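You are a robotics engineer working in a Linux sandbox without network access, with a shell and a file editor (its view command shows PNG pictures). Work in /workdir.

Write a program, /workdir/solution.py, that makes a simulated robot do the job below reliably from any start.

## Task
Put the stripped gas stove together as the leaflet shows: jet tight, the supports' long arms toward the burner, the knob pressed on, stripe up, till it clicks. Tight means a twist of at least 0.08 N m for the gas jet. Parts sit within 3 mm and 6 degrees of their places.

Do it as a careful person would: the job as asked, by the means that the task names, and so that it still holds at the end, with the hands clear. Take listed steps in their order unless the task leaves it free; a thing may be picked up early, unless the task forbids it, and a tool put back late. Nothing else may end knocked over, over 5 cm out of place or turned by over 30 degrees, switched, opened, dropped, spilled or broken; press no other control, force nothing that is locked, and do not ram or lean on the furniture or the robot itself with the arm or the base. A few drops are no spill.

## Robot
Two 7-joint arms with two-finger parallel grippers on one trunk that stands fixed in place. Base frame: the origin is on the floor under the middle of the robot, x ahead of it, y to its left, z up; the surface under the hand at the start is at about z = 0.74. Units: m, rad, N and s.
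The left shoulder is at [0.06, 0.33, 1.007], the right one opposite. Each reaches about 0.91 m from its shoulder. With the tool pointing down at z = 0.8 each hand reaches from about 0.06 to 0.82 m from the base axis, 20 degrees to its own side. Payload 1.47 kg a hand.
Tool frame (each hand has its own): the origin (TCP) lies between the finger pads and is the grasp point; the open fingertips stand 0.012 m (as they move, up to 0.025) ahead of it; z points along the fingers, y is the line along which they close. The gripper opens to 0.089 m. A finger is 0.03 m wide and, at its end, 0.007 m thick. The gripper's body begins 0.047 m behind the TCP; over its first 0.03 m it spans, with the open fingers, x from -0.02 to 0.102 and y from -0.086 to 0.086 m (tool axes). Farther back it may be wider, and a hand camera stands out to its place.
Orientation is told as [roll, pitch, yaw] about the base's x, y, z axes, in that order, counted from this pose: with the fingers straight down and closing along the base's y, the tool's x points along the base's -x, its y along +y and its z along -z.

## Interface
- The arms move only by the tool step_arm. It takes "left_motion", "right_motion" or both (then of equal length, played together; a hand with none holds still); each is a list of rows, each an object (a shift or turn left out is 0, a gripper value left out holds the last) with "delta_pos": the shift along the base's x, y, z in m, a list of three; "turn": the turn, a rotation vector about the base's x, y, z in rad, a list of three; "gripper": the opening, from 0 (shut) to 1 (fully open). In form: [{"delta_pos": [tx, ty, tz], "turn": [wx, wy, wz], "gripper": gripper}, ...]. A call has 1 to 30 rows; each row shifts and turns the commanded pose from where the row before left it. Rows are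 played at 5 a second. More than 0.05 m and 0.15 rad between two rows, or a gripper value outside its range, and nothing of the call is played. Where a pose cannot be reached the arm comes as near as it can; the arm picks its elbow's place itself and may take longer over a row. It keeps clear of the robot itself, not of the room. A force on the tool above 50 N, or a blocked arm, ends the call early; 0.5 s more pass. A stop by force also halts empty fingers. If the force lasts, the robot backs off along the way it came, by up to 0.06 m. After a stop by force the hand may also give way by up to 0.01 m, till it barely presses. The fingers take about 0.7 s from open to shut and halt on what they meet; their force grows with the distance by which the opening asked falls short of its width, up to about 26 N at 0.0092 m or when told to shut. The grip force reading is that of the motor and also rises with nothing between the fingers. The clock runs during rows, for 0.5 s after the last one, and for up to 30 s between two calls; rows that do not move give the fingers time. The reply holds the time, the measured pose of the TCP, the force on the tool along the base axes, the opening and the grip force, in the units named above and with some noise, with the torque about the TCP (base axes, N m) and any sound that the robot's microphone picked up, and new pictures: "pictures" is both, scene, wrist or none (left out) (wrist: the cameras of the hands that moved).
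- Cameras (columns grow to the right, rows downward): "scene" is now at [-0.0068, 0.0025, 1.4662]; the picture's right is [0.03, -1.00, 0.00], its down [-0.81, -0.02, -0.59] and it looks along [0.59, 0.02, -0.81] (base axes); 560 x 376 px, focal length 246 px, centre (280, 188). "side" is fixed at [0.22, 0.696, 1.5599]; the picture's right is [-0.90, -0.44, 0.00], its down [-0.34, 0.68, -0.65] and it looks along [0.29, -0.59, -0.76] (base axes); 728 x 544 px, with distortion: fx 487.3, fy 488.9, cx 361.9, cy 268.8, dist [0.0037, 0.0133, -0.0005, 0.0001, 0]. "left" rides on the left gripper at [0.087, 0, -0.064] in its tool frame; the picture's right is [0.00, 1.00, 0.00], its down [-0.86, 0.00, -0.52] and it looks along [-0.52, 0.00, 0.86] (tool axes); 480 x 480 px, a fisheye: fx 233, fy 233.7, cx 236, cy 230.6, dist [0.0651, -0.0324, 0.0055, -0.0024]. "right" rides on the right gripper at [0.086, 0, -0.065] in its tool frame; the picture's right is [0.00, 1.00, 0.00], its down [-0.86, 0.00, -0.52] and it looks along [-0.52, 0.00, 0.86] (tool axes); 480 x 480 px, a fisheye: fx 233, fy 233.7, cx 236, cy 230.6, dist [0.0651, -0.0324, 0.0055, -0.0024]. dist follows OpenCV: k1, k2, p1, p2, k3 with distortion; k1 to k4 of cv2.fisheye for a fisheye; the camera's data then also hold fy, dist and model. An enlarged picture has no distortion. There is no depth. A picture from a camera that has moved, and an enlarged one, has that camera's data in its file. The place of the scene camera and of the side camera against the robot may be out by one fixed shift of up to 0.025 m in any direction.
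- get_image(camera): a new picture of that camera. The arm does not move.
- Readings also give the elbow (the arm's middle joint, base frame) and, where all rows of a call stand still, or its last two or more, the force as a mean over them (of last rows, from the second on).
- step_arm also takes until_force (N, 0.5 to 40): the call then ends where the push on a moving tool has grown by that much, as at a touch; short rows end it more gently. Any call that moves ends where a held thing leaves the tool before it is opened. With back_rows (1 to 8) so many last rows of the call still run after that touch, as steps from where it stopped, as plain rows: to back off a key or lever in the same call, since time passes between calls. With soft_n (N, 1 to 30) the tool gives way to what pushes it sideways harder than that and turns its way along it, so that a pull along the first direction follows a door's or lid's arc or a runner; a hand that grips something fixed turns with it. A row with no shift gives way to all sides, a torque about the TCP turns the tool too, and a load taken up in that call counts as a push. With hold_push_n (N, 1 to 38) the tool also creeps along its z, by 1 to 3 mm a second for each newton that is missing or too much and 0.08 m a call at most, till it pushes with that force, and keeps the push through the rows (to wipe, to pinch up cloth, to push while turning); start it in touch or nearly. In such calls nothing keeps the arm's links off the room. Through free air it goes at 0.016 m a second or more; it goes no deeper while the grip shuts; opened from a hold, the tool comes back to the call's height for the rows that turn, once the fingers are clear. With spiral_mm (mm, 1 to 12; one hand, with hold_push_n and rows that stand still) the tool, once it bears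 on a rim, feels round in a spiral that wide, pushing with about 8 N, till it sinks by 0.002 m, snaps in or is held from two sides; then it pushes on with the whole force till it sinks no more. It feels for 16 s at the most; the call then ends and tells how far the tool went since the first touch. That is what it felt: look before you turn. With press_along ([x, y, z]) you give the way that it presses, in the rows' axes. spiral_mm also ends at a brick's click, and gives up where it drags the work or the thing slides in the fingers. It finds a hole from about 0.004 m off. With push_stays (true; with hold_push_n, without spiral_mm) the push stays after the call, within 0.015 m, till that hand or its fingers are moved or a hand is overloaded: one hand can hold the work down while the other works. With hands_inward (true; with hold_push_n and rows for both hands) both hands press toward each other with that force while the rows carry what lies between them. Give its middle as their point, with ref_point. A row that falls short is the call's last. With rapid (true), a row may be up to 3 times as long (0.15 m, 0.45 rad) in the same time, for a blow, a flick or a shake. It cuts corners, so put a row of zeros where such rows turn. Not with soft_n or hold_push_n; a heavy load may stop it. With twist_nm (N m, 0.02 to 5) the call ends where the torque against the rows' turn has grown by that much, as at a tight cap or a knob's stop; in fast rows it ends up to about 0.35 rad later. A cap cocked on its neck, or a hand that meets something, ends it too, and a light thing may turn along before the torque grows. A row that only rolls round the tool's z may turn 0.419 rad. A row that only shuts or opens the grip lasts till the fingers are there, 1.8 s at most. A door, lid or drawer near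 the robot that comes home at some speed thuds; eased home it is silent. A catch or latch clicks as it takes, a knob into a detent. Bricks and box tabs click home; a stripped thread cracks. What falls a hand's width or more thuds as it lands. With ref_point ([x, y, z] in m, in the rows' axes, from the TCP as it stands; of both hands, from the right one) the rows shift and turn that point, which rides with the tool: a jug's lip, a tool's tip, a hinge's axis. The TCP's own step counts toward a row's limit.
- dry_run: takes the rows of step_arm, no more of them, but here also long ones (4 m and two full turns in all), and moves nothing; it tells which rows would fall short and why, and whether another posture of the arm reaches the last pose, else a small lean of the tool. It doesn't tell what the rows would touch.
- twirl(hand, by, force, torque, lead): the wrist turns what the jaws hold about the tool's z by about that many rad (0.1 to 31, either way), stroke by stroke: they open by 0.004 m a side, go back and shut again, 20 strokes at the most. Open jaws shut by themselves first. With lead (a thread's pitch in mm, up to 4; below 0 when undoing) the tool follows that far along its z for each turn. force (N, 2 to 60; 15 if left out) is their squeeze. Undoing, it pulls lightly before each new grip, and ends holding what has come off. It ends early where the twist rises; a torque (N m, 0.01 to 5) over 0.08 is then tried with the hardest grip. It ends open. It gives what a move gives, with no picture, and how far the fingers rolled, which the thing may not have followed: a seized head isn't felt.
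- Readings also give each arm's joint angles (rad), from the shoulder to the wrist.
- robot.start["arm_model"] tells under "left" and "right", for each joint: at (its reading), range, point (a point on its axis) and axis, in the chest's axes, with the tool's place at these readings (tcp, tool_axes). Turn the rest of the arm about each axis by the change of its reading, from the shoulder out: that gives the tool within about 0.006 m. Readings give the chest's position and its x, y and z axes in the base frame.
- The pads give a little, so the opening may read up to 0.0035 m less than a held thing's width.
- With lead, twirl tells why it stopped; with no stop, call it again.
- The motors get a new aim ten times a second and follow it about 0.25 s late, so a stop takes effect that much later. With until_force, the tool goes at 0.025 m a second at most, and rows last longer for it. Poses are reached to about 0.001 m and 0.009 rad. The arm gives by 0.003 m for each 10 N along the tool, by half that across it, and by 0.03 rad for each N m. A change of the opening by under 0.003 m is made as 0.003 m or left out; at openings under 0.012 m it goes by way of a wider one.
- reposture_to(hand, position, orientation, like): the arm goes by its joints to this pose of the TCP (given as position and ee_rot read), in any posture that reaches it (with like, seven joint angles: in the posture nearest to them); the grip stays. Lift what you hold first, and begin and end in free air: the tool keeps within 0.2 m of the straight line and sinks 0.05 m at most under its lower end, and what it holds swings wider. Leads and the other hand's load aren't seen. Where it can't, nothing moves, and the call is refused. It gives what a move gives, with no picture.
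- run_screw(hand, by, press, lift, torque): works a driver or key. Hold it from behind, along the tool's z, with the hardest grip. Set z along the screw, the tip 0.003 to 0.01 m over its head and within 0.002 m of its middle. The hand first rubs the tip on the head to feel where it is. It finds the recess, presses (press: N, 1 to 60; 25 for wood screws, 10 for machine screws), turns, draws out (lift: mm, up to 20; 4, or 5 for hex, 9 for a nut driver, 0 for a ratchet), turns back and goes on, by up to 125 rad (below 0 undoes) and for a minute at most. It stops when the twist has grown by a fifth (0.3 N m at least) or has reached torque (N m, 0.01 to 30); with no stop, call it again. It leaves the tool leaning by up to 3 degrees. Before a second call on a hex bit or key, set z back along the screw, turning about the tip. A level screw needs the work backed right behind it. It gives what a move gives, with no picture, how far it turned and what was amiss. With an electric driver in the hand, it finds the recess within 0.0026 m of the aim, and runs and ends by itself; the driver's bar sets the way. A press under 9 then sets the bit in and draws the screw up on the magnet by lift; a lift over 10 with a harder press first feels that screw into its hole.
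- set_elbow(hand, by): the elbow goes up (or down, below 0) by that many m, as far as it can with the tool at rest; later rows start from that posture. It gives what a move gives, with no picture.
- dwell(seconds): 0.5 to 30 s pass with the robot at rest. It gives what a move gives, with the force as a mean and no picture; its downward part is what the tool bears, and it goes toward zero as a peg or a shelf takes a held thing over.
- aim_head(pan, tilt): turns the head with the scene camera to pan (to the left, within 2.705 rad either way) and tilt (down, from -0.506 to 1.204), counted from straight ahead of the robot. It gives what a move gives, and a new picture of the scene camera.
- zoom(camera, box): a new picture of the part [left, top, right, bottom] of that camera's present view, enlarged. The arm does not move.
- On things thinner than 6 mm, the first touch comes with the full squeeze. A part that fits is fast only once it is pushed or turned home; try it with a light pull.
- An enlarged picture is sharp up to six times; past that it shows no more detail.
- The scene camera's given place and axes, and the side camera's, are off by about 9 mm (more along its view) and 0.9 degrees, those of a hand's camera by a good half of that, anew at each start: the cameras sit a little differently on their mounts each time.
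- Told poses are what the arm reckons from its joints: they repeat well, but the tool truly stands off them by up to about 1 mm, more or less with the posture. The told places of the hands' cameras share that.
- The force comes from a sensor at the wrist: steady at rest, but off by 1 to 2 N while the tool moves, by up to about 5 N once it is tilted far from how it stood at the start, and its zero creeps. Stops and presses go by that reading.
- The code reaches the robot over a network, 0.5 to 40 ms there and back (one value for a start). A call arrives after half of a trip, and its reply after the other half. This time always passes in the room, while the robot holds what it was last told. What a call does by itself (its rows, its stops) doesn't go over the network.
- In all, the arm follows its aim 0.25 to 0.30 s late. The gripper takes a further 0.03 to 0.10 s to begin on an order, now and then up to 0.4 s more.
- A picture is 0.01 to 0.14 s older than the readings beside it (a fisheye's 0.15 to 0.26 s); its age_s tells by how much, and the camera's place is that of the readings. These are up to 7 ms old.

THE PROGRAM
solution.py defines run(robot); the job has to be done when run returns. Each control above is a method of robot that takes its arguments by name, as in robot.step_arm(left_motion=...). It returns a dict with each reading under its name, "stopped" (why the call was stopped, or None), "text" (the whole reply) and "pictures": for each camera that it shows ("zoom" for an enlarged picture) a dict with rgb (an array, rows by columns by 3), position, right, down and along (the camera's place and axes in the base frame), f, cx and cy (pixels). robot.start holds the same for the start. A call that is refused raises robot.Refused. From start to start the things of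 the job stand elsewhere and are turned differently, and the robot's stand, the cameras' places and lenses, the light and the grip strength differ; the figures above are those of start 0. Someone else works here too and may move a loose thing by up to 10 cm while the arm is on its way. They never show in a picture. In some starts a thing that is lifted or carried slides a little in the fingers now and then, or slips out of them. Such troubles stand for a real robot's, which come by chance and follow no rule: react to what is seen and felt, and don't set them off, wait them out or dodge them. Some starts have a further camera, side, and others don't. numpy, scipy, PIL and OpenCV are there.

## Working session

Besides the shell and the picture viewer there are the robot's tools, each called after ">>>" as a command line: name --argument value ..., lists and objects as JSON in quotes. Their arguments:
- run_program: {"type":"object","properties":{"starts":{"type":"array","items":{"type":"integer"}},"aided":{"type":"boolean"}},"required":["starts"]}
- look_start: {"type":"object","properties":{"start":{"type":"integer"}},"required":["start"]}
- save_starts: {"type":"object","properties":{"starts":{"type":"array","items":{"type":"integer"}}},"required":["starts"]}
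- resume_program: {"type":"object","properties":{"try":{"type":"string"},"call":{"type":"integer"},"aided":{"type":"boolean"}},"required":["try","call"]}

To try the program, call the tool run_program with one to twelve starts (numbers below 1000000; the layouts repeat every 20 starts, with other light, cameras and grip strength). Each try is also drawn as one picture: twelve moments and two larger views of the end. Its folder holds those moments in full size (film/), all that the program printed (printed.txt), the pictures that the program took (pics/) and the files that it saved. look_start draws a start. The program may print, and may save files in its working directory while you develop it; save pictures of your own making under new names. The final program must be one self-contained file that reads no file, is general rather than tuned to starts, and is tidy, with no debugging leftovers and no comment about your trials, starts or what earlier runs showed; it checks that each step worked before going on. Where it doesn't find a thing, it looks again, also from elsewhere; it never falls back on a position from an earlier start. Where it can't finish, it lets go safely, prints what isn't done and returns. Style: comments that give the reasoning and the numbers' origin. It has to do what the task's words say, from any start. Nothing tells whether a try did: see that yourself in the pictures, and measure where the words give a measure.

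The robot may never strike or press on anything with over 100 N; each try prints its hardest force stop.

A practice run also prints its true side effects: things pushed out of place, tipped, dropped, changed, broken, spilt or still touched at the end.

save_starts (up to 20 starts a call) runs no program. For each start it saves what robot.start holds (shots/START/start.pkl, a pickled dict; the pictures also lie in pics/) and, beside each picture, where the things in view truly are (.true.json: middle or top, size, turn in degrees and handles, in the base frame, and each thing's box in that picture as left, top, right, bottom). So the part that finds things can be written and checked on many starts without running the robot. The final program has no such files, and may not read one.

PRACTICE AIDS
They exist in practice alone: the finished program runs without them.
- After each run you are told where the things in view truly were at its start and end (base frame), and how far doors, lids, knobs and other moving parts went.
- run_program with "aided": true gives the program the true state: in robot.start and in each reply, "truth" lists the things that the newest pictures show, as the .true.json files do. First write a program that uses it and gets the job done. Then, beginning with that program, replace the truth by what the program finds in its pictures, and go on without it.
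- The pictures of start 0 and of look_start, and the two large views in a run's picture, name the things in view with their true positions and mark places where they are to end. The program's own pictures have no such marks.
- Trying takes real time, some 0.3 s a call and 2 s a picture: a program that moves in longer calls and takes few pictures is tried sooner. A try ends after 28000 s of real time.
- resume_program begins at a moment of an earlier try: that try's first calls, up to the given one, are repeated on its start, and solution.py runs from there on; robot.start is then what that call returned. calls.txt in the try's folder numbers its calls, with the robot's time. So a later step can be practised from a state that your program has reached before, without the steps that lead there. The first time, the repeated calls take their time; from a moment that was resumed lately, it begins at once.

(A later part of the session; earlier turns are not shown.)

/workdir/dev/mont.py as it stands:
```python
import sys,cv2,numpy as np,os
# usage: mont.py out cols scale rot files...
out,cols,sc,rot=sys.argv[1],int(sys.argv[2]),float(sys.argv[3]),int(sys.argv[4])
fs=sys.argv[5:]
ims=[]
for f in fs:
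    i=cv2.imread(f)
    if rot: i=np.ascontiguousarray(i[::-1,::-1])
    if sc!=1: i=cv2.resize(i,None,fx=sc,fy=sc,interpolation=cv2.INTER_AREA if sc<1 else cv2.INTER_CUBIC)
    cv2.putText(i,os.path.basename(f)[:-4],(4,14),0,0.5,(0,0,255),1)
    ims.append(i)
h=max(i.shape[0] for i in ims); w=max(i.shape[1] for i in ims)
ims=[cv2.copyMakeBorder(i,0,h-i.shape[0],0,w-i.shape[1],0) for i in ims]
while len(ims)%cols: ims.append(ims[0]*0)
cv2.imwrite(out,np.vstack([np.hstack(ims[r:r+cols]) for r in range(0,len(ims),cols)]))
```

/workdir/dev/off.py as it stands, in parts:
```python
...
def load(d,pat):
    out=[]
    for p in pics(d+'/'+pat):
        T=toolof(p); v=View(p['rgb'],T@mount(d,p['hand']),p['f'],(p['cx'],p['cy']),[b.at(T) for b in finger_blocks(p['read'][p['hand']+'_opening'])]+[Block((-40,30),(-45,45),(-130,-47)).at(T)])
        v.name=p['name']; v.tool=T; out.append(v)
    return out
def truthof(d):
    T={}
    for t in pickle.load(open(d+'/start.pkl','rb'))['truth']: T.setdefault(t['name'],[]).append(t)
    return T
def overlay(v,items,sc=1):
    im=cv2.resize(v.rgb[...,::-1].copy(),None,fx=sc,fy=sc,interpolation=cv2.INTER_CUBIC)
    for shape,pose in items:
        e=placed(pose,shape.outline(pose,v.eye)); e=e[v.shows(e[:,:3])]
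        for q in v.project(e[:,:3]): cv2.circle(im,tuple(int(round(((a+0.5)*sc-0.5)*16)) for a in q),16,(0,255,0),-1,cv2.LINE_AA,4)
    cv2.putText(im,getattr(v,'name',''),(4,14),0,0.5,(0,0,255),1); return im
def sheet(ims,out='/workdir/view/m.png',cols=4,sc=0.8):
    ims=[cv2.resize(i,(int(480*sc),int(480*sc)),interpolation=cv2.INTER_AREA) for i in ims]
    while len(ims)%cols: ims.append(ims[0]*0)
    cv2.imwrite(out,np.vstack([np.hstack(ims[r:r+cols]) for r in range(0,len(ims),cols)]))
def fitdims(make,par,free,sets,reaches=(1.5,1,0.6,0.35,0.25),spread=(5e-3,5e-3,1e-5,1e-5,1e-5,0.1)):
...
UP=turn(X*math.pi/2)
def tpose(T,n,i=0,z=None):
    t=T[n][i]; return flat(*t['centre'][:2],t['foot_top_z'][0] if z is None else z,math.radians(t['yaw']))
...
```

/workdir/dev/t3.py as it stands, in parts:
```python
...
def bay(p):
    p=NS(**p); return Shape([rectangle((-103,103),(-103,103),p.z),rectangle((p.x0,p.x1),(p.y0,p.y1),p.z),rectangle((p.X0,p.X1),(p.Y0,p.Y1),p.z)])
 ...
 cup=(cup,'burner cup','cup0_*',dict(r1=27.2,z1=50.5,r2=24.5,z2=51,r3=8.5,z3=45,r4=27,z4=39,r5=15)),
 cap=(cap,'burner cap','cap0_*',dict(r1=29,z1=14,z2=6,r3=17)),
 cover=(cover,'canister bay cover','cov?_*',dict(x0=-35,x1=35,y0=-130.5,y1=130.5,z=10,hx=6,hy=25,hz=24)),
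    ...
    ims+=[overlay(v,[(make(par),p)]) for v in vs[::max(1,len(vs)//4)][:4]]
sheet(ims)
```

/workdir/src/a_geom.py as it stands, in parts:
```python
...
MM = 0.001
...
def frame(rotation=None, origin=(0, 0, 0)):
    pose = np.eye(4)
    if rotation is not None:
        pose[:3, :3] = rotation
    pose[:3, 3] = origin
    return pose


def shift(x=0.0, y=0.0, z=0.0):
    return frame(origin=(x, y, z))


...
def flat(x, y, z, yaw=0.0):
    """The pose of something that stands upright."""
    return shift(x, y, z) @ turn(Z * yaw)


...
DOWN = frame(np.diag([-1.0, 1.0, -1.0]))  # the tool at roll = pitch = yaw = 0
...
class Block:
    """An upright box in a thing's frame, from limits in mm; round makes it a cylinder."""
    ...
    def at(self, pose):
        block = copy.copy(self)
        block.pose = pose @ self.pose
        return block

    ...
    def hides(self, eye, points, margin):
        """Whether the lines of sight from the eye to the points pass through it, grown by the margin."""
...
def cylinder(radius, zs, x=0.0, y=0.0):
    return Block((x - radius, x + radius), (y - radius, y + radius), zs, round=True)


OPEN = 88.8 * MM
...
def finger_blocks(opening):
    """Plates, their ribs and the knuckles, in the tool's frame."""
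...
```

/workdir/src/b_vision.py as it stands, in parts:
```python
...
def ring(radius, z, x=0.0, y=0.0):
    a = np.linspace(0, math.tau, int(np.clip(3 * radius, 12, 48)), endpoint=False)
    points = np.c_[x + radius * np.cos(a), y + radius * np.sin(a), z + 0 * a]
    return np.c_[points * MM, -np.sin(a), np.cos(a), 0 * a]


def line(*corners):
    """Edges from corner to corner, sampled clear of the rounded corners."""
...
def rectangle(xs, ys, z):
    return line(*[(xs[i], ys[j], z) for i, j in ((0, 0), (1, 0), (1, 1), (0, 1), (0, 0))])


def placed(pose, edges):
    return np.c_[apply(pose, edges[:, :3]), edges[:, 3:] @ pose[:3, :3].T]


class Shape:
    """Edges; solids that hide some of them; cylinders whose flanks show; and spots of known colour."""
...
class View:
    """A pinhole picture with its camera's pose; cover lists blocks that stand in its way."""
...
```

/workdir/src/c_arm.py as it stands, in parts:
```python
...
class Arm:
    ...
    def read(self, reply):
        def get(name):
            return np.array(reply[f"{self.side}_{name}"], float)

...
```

View /workdir/view/m.png

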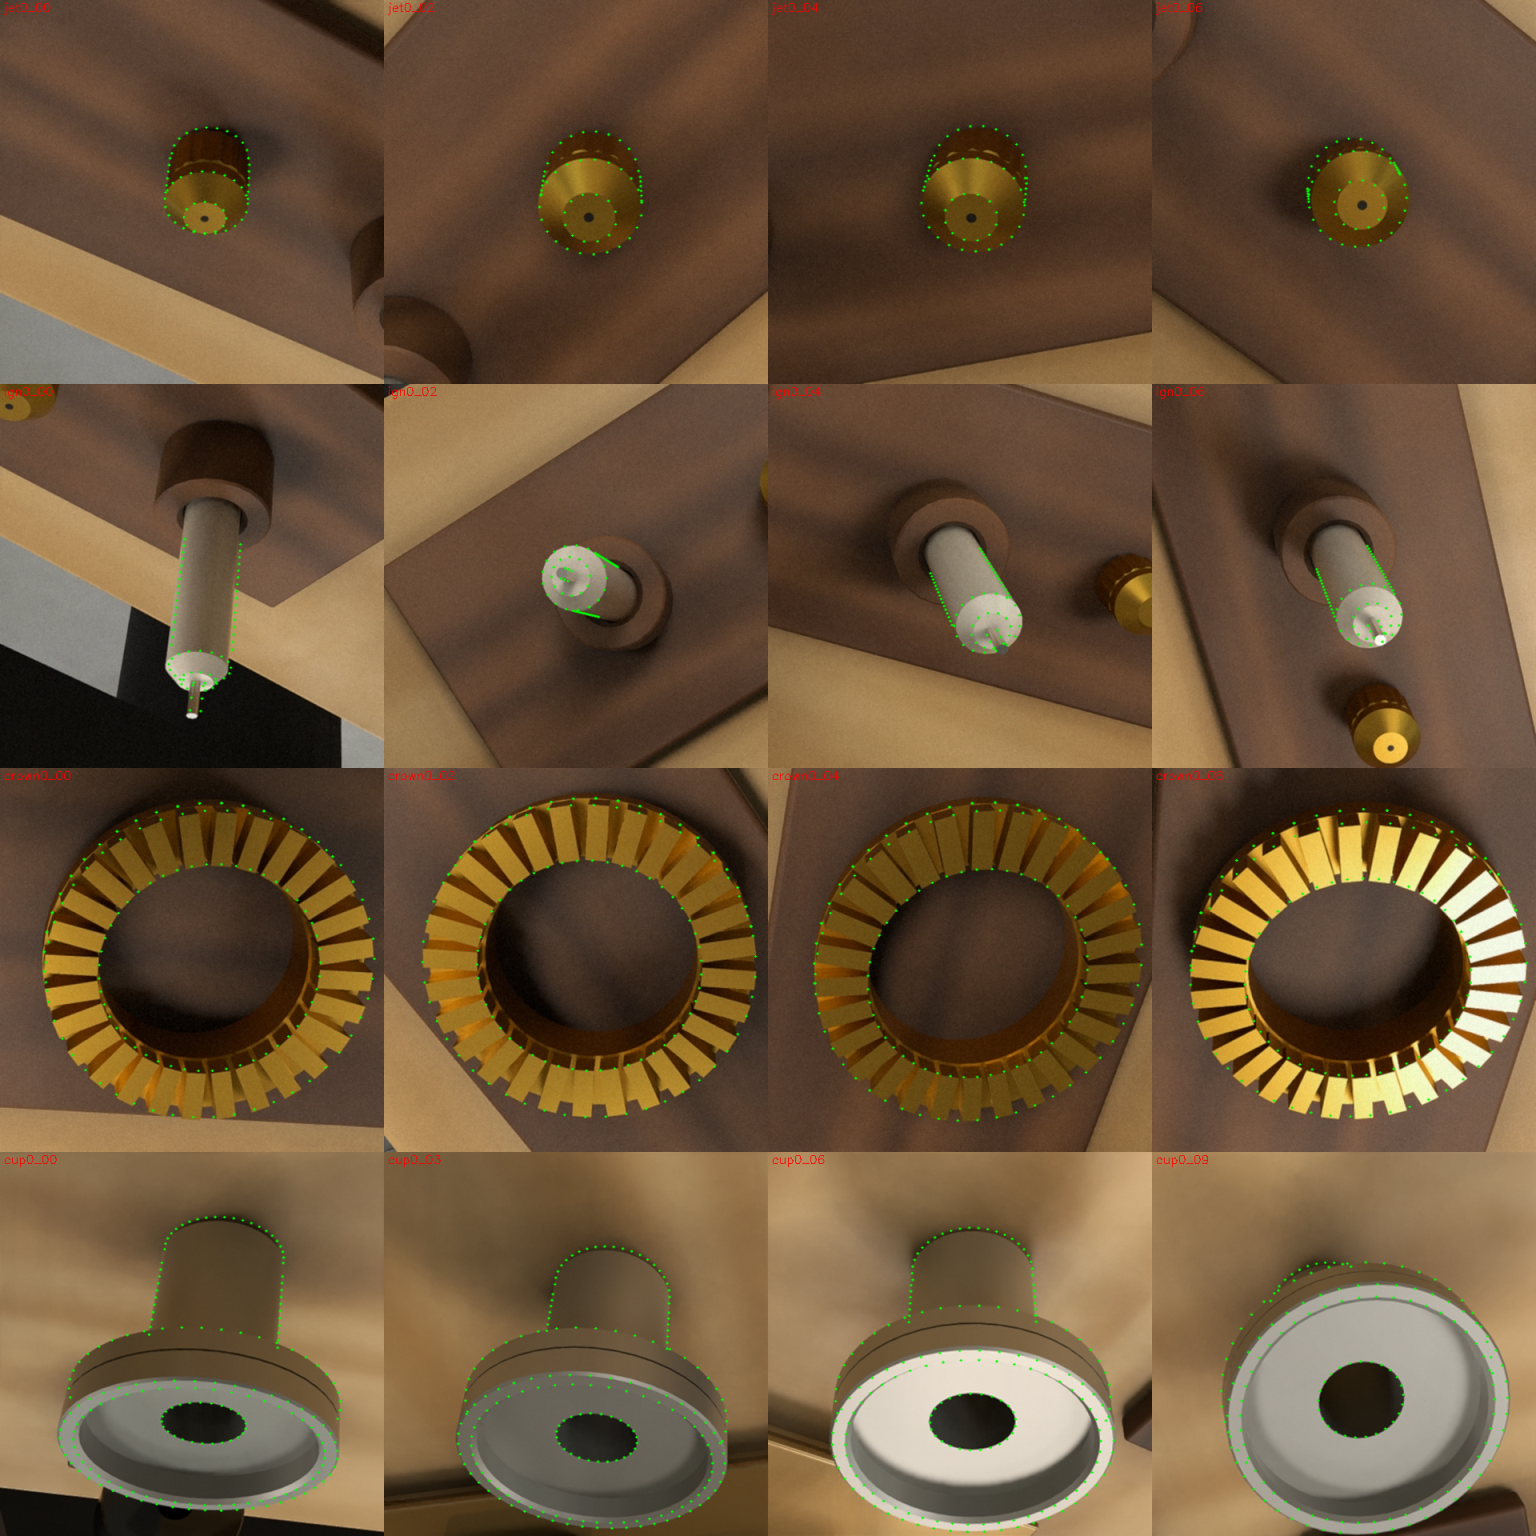

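```bash
cd /workdir; export OMP_NUM_THREADS=1; sed -i 's/^sheet(ims)/sheet(ims,sc=0.7)/; s/dict(r1=29,z1=14,z2=6,r3=17)/dict(r1=30,z1=14,z2=6,r3=17.5)/' dev/t3.py; time python dev/t3.py cap cover sup pan knob
```

```text
share 0.78 med 0.59 r1=29.49, z1=13.81, z2=5.80, r3=17.50
share 0.63 med 0.57 x0=-34.75, x1=34.84, y0=-129.92, y1=130.53, z=9.89, hx=6.55, hy=25.30, hz=24.23
share 0.79 med 0.62 t=1.90, x0=-5.86, z0=34.05, z1=43.16, z2=48.54, x2=32.16, x3=35.12, z3=54.52, x4=38.68, z4=41.04, x1=19.62
share 0.65 med 0.63 a=110.03, z=27.04, b=98.46, r1=25.57, z1=15.58, r2=17.85, r3=8.37, z3=0.83, hx=41.02, s0=74.29, s1=107.74, sy=6.62, sz=15.25, i0=76.70, i1=104.46, iy=3.76
share 0.60 med 0.72 r=19.91, z0=1.48, z1=17.53, r2=18.00, z2=19.50, w=1.41, ty=18.89, t0=21.40, t1=28.09, f0=2.84, f1=16.39, fz=30.79, bx=4.52, by=16.37
real	0m8.627s
user	0m8.042s
sys	0m0.441s
```

View /workdir/view/m.png

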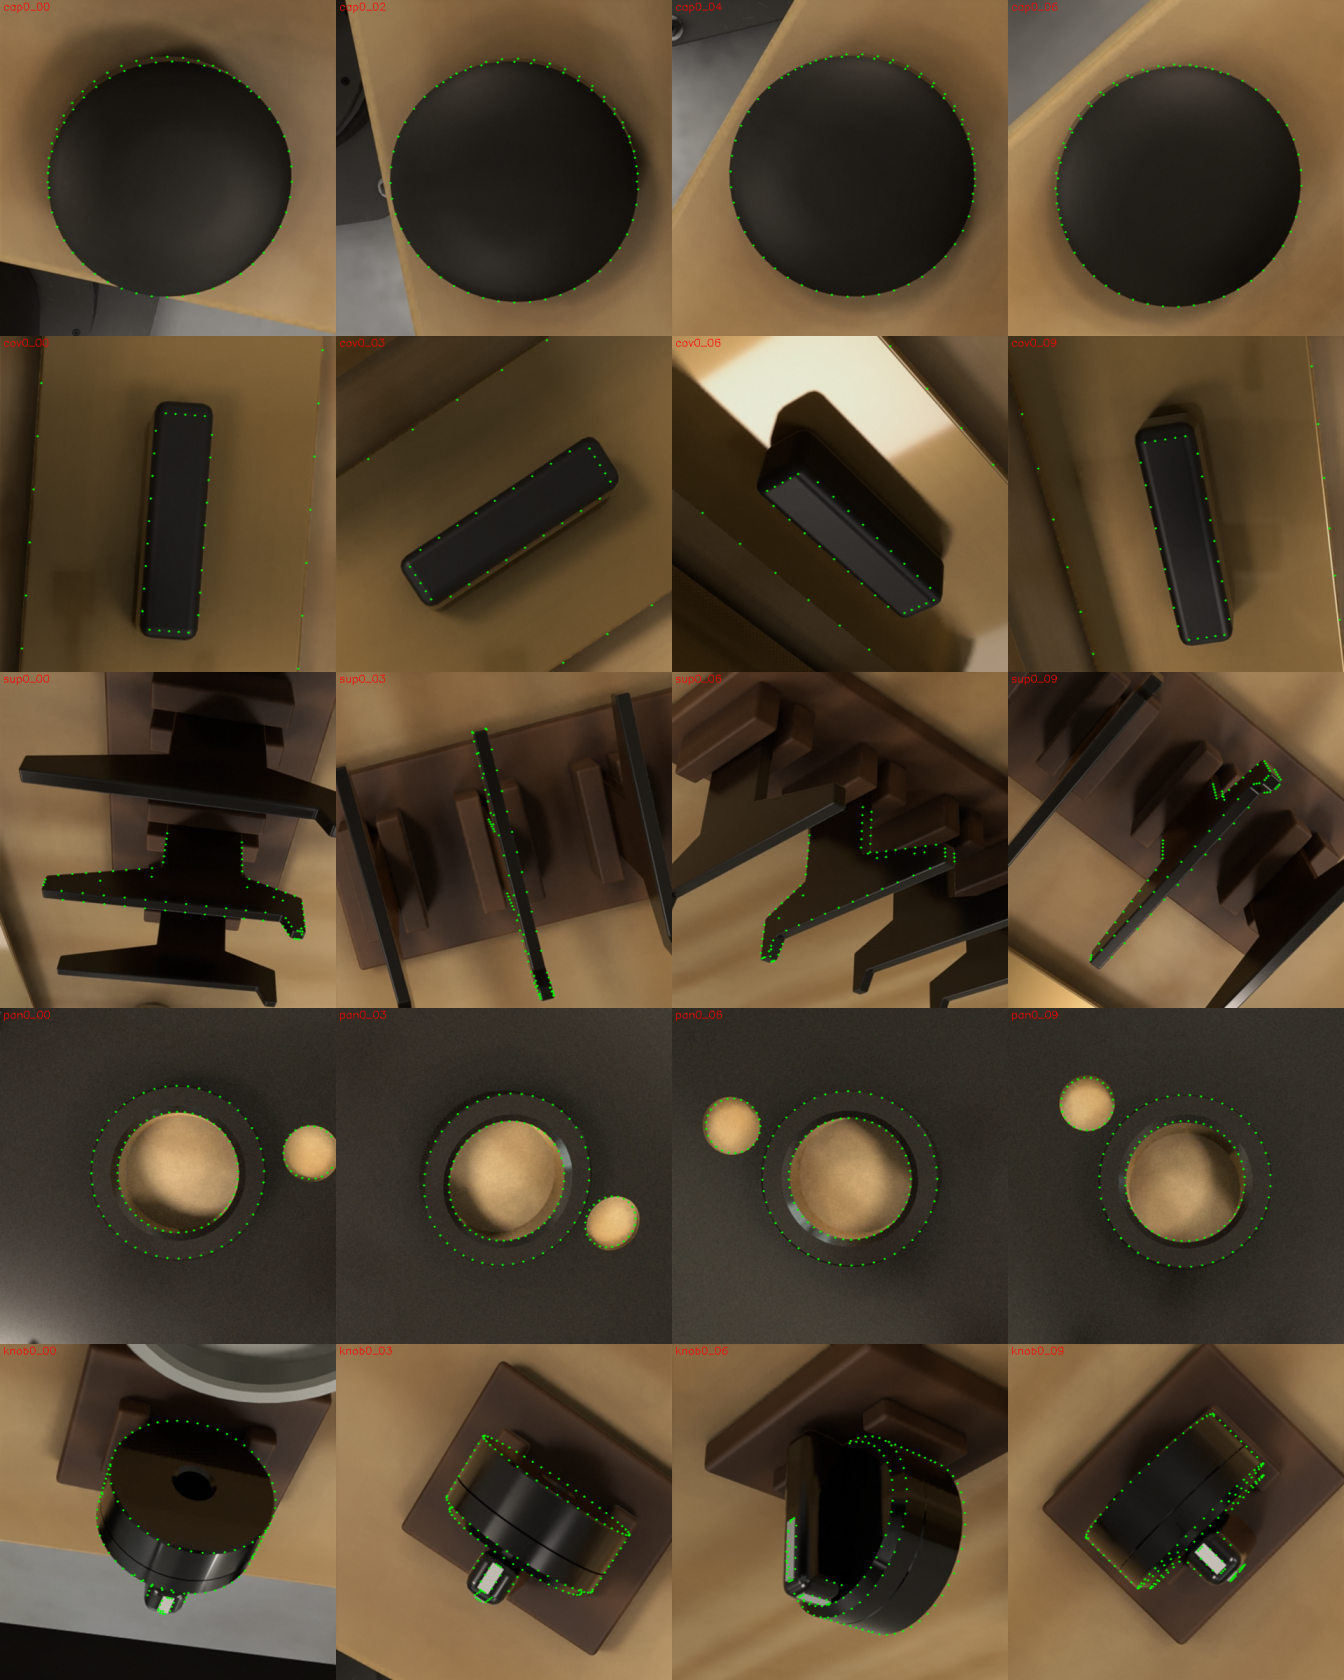

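```bash
cd /workdir; export OMP_NUM_THREADS=1; cat > dev/t4.py <<'E'
import sys; sys.argv=sys.argv[:1]
exec(open('/workdir/dev/t3.py').read().split("ims=[]")[0])
Q=pickle.load(open('/workdir/dev/q7.pkl','rb')); ims=[]
def stem(p):
    p=NS(**p); U=shift(p.x*MM,0,p.z*MM)@UP
    return Shape([placed(U,np.vstack([ring(p.r1,p.y1),ring(p.r2,p.y2)])),line((100,-130,78),(185,-130,78)),line((125,-123,78),(183,-123,78)),line((103,-125,78),(103,-105,78)),line((121,-122,78),(121,-100,78))],[],[cylinder(p.r2,(p.y0,p.y2)).at(U)])
S=lambda s:flat(Q[s]['x'],Q[s]['y'],0.74,Q[s]['yaw'])
sets=[[S(s),[v for v in load(d,'bay0_*')+load(d,'st1_*')[::3] if v.focal>350]] for s,d in zip((8,19,2,7),D)]
par=dict(z=78,x0=121,x1=185.5,y0=-123,y1=123,X0=-130,X1=188,Y0=-130,Y1=130)
par=fitdims(bay,par,list(par),sets,reaches=(3,2,1,0.6,0.4))
ims+=[overlay(v,[(bay(par),sets[1][0])]) for v in sets[1][1][:4]]
sets=[[S(s),load(d,'stem0_*')] for s,d in zip((8,19,2,7),D)]
par=dict(x=147,z=44,r1=2.5,y1=150,r2=3.5,y2=149,y0=136)
for y in (146,148,150,152):
    par.update(y1=y,y2=y-1); p2=fitdims(stem,par,list(par),[list(s) for s in sets],reaches=(2,1,0.6,0.4,0.3),spread=[1e-5]*6)
    if y==150: best=p2
ims+=[overlay(v,[(stem(best),sets[1][0])]) for v in sets[1][1][::3]]
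def cap(p):
    p=NS(**p); return Shape([ring(p.r1,p.z1),ring(p.r2,p.z2)],[cylinder(p.r1,(p.z2,p.z1))])
def cover(p):
    p=NS(**p); return Shape([rectangle((-p.x,p.x),(-p.y,p.y),p.z),rectangle((-p.hx,p.hx),(p.h0,p.h1),p.hz),rectangle((-p.gx,p.gx),(-p.gy,p.gy),p.z)],[Block((-7,7),(-28,28),(9,25))])
for make,name,pat,par,yaw in ((cap,'burner cap','cap0_*',dict(r1=30,z1=14,r2=30,z2=6),1e-5),(cover,'canister bay cover','cov?_*',dict(x=35,y=130.3,z=10,hx=6.6,h0=-27.6,h1=27.6,hz=25,gx=7,gy=28),0.1)):
    sets=[[tpose(truthof(d),name),[v for v in load(d,pat) if v.focal>300]] for d in D]
    par=fitdims(make,par,list(par),sets,spread=(5e-3,5e-3,1e-5,1e-5,1e-5,yaw))
    ims+=[overlay(v,[(make(par),sets[0][0])]) for v in sets[0][1][1::4][:2]]
sheet(ims)
E
time python dev/t4.py
```

```text
share 1.02 med 0.15 z=76.93, x0=120.72, x1=185.57, y0=-123.13, y1=123.14, X0=-129.93, X1=188.31, Y0=-129.14, Y1=130.98
share 0.61 med 0.77 x=146.78, z=41.31, r1=2.90, y1=144.07, r2=4.01, y2=142.57, y0=131.65
share 0.45 med 0.90 x=146.78, z=42.26, r1=2.07, y1=146.56, r2=3.31, y2=144.70, y0=137.86
share 0.39 med 0.89 x=146.70, z=44.08, r1=2.78, y1=149.27, r2=2.72, y2=149.21, y0=136.67
share 0.40 med 0.84 x=146.66, z=41.61, r1=2.38, y1=150.81, r2=3.92, y2=149.68, y0=137.68
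share 0.79 med 0.60 r1=29.49, z1=13.81, r2=29.47, z2=5.77
share 0.72 med 0.61 x=34.76, y=130.29, z=9.75, hx=6.93, h0=-27.07, h1=29.04, hz=23.00, gx=6.67, gy=27.51
real	0m4.994s
user	0m4.711s
sys	0m0.228s
```

View /workdir/view/m.png

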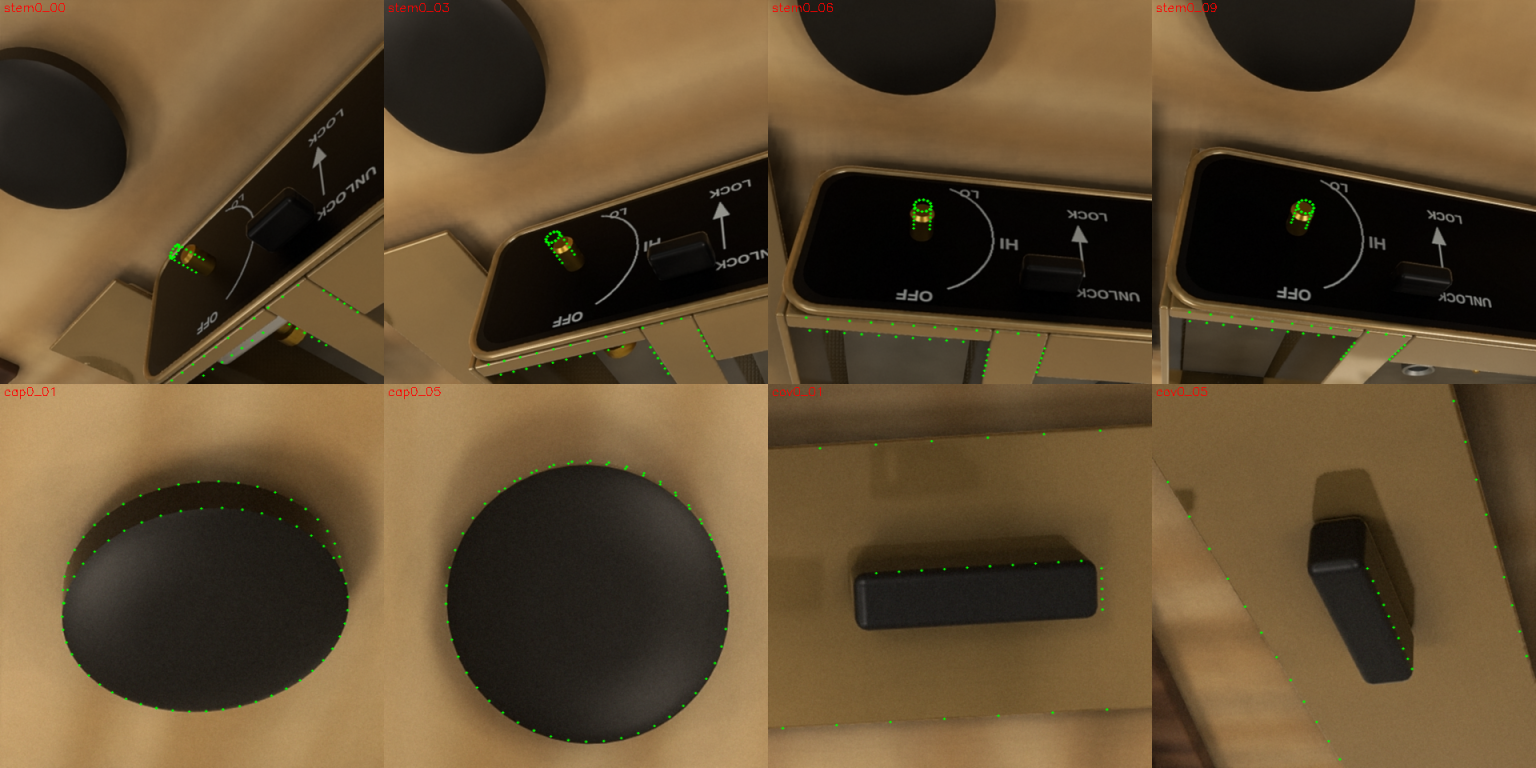

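```bash
cd /workdir; export OMP_NUM_THREADS=1; python - <<'E'
s=open('dev/t4.py').read()
s=s.replace("if v.focal>350","if v.focal>120").replace("for y in (146,148,150,152):","par.update(z=41.3,x=146.8)\nfor y in (144,145):").replace("if y==150","if y==144").replace("y0=136","y0=134")
s=s.replace("[Block((-7,7),(-28,28),(9,25))]","[Block((-6.5,6.5),(-27.3,27.3),(9,p.hz))]")
s=s.replace("[v for v in load(d,pat) if v.focal>300]","[v for v in load(d,pat) if v.focal>200]")
open('dev/t4.py','w').write(s)
E
time python dev/t4.py
```

```text
share 0.89 med 0.34 z=77.59, x0=120.89, x1=185.38, y0=-122.96, y1=122.90, X0=-132.30, X1=188.36, Y0=-128.72, Y1=130.48
share 0.62 med 0.78 x=146.79, z=41.24, r1=2.90, y1=143.98, r2=4.03, y2=142.46, y0=132.76
share 0.61 med 0.79 x=146.80, z=41.26, r1=2.90, y1=144.00, r2=4.03, y2=142.51, y0=136.04
share 0.79 med 0.60 r1=29.49, z1=13.81, r2=29.47, z2=5.77
share 0.78 med 0.47 x=34.86, y=130.09, z=9.88, hx=6.86, h0=-27.82, h1=27.73, hz=23.41, gx=6.71, gy=27.43
real	0m5.671s
user	0m5.348s
sys	0m0.328s
```

View /workdir/view/m.png

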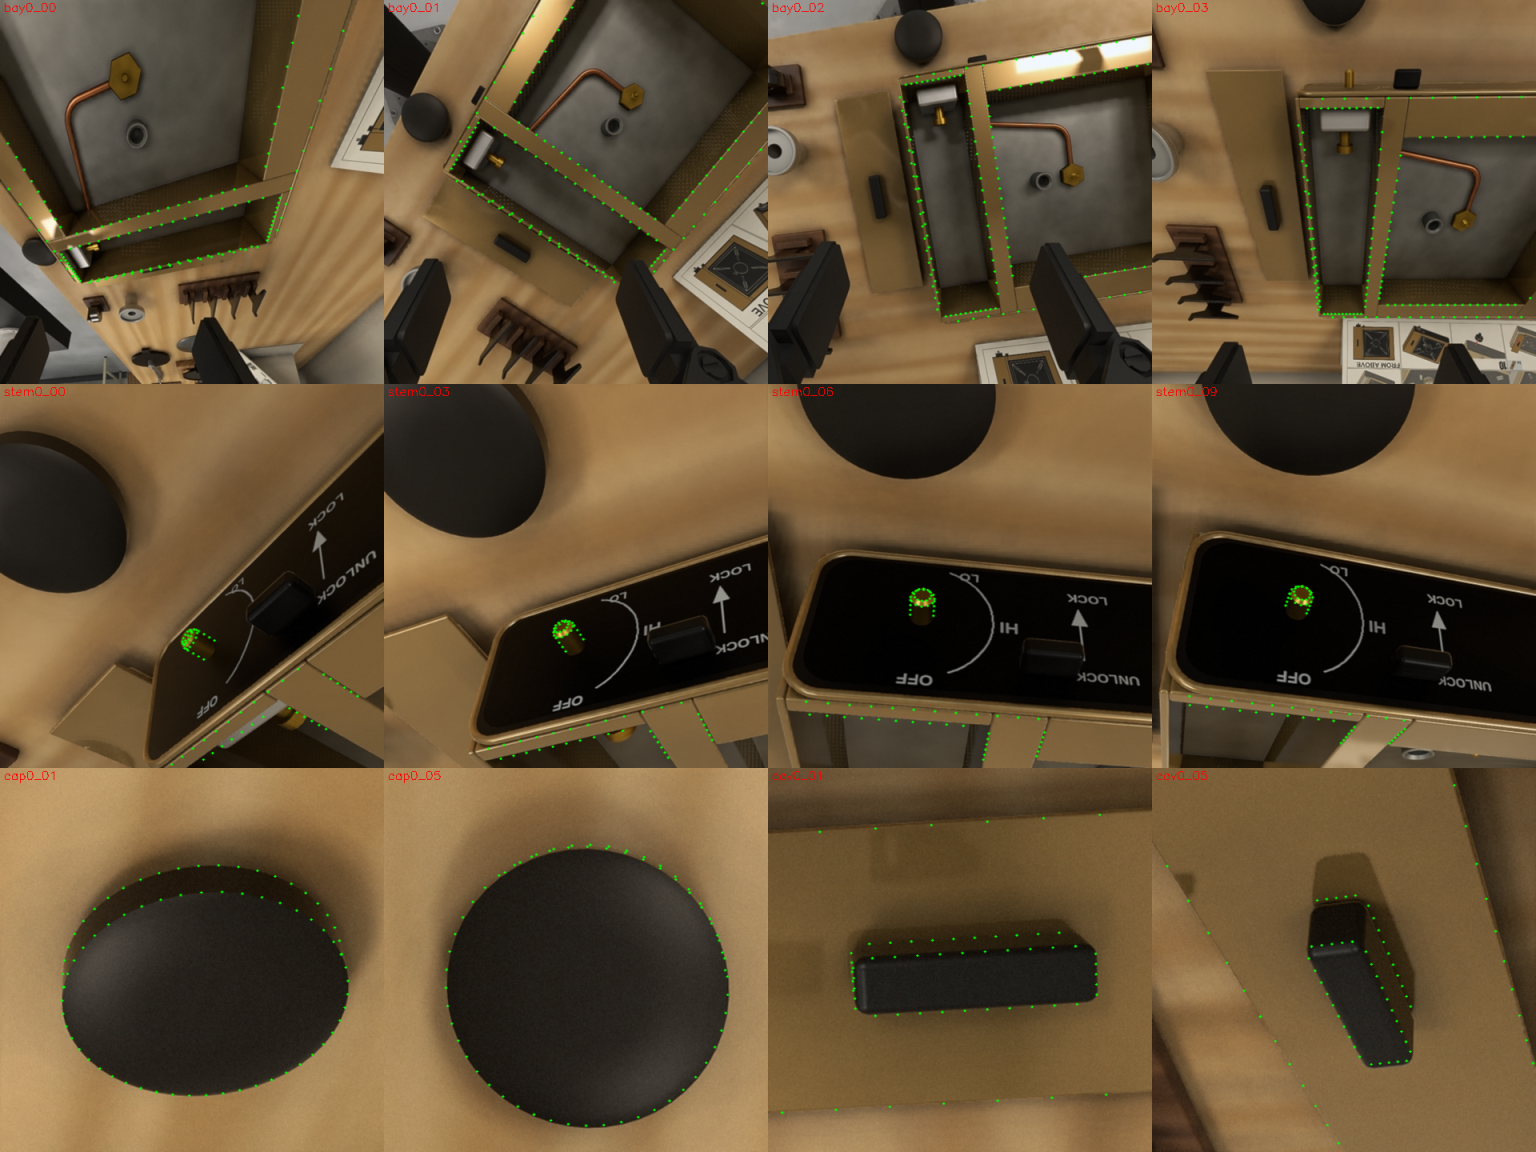

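```bash
cd /workdir; export OMP_NUM_THREADS=1; cat >> src/b_vision.py <<'E'


def fisheye_pixels(lens, local):
    """Where points, given in the camera's frame, fall in the hand camera's own picture."""
    radius = np.maximum(np.hypot(local[..., 0], local[..., 1]), 1e-9)
    angle = np.arctan2(radius, local[..., 2])
    bent = angle * np.polyval([*lens["dist"][::-1], 1], angle ** 2) / radius
    return np.stack([lens["cx"] + lens["f"] * local[..., 0] * bent, lens["cy"] + lens["fy"] * local[..., 1] * bent], -1)


def straightened(picture, camera, axes, focal, size, cover):
    """A fisheye picture redrawn as a pinhole camera with other axes would show it."""
    view = View(np.zeros((size, size, 3), np.uint8), frame(axes, camera[:3, 3]), focal, (size / 2, size / 2), cover)
    rays = view.rays(np.stack(np.meshgrid(np.arange(size), np.arange(size)), -1).astype(float))
    at = (fisheye_pixels(picture, rays @ camera[:3, :3]) - 0.5).astype(np.float32)
    view.rgb = cv2.remap(picture["rgb"], at[..., 0], at[..., 1], cv2.INTER_CUBIC)
    view.valid = (np.linalg.norm(at - 240, axis=2) < 250) & (np.abs(at - 240).max(2) < 238)
    for block in cover:
        hidden = block.hides(view.eye, view.eye + rays[2::5, 2::5], 2 * MM)
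        view.valid &= cv2.resize(hidden.astype(np.uint8), (size, size), interpolation=cv2.INTER_NEAREST) == 0
    return view
E
cat >> dev/off.py <<'E'
def handcover(T,op): return [b.at(T) for b in finger_blocks(op)+[Block((-40,32),(-48,48),(-130,-47))]]
def startview(s,h,axes=None,f=300,size=760):
    st=pickle.load(open(f'/workdir/shots/{s}/start.pkl','rb')); p=st['pictures'][h]
    T=frame(Rotation.from_euler('xyz',st[h+'_ee_rot']).as_matrix(),st[h+'_position'])@DOWN
    cam=frame(np.array([p['right'],p['down'],p['along']]).T,p['position'])
    v=straightened(p,cam,np.array([[0,-1,0],[-1,0,0],[0,0,-1.]]) if axes is None else axes,f,size,handcover(T,OPEN)); v.name='%d %s'%(s,h); return v
E
cat > dev/t5.py <<'E'
exec(open('/workdir/dev/off.py').read())
ims=[]
for s in (7,16,4,13):
    for h in ('left','right'):
        v=startview(s,h,f=200,size=760); im=v.rgb[...,::-1].copy(); im[~v.valid]//=2; im[~v.valid,2]=120; ims.append(im)
sheet(ims,sc=1)
E
python dev/t5.py; cat dev/e2.py | head -30
```

```text
def run(robot):
    x=X(robot)
    x.go('right',[0.35,-0.4,1.1])
    # leaflet at .85,.074,.873 yaw -99
    L=np.array([0.85,0.074,0.873]); a=np.radians(-9)
    x.go('left',[0.66,0.11,1.02],Rz(a)@Ry(-0.45)@R0)
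    r=x.img('left','l0'); pic=r['pictures']['left']
    ex=Rz(a)@np.array([0,-1,0.]); 
    up=Rz(a)@np.array([0.5,0,0.866])
    for i in range(3):
        for j in range(4):
            pass
    for k,(u,v) in enumerate([(u,v) for v in (120,175,230) for u in (110,175,240,305)]):
        x.zoom('left',[u,v,u+80,v+80],'lz%02d'%k)
```

View /workdir/view/m.png

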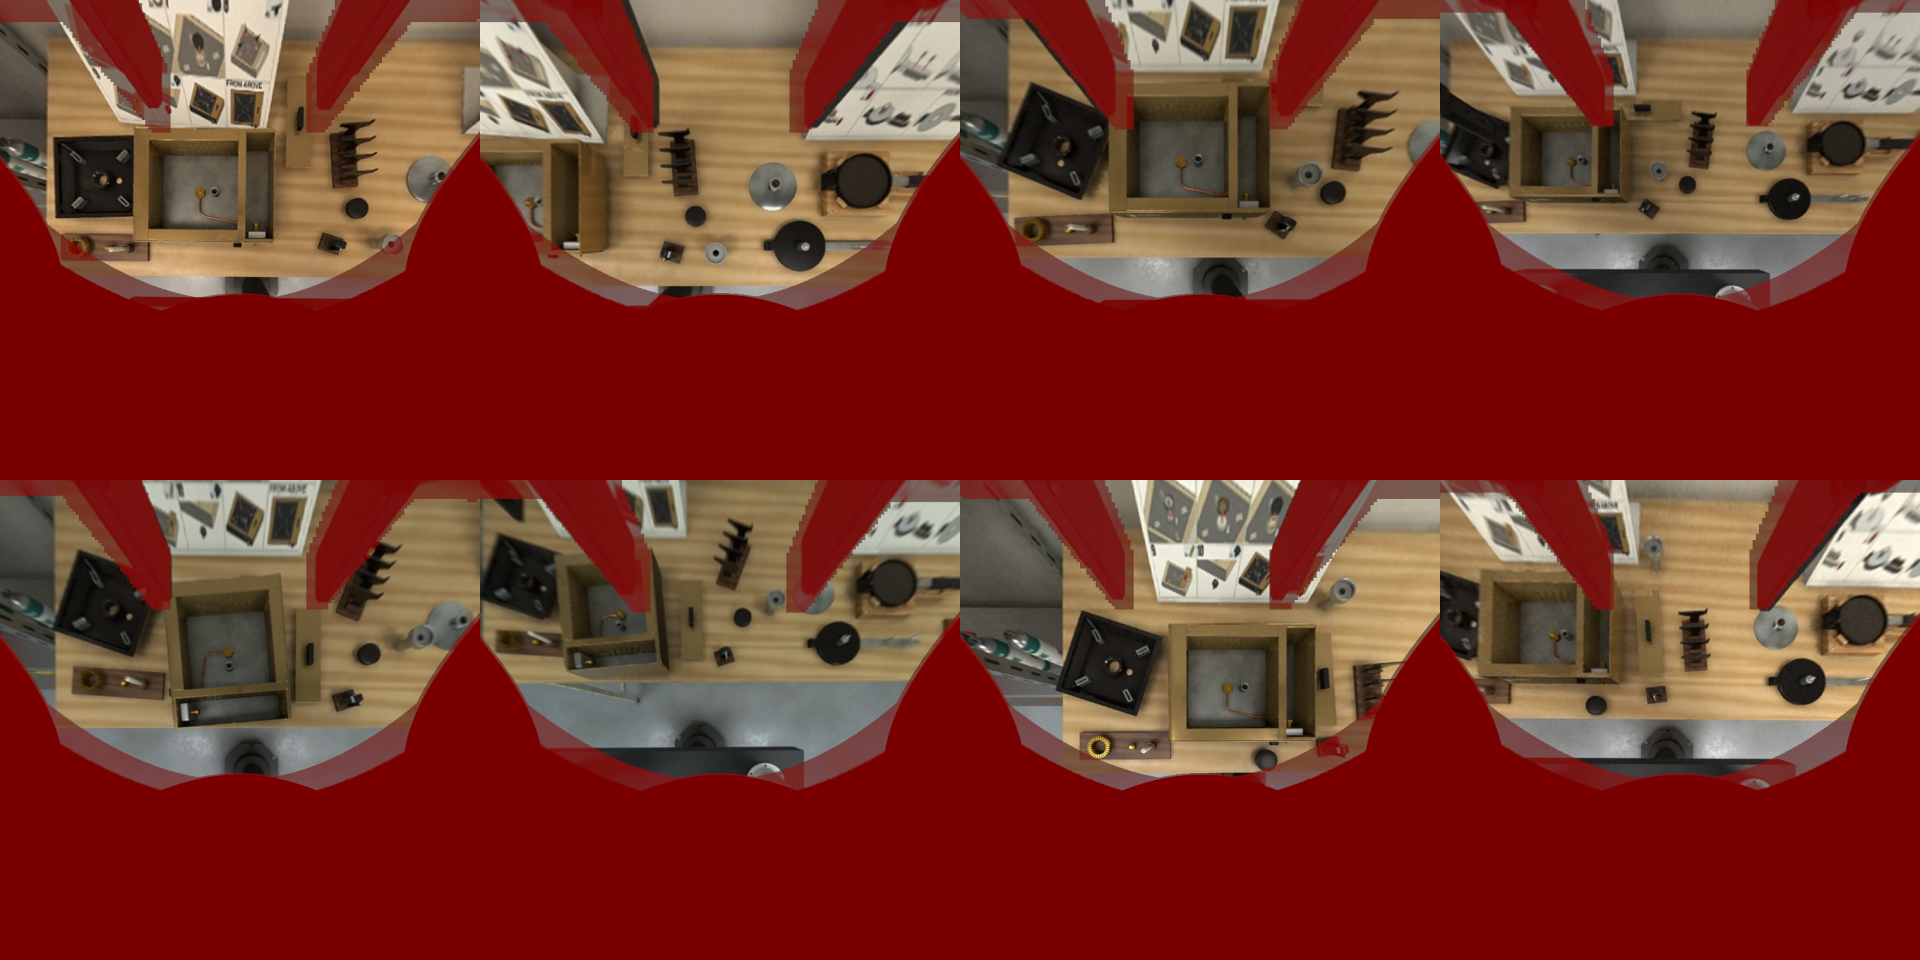

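```bash
cd /workdir; export OMP_NUM_THREADS=1; python - <<'E'
import json,glob
N={}
for s in range(20):
    for f in glob.glob(f'shots/{s}/pics/*.true.json'):
        d=json.load(open(f)); d=d if isinstance(d,list) else d.get('things',d)
        for t in d: N.setdefault(t['name'],{})[s]=t
for k,v in N.items(): print(k,len(v))
for k in N:
    if 'leaf' in k or 'card' in k or 'sheet' in k or 'instr' in k:
        for s,t in N[k].items(): print(k,s,t['centre'],t['size'],t['yaw'],t['tilt'],t['foot_top_z'])
E
grep -h -o "[a-z ]*leaflet[^;]*" -r runs/*/printed.txt | head; python dev/mont.py view/m.png 2 1 0 shots/17/pics/000_scene.png runs/003_start17/l0.png
```

```text
stripped gas stove 20
spark igniter 20
drip pan 20
burner cup 20
burner crown 20
burner cap 20
canister bay cover 20
pan support 20
gas jet 20
gas knob 20
knob rest 20
support rack 16
heat cover 10
burner parts board 4
leaflet 1
leaflet 17 [0.85, 0.074, 0.873] [0.42, 0.193, 0.265] -99.0 0 [0.74, 1.005]
```

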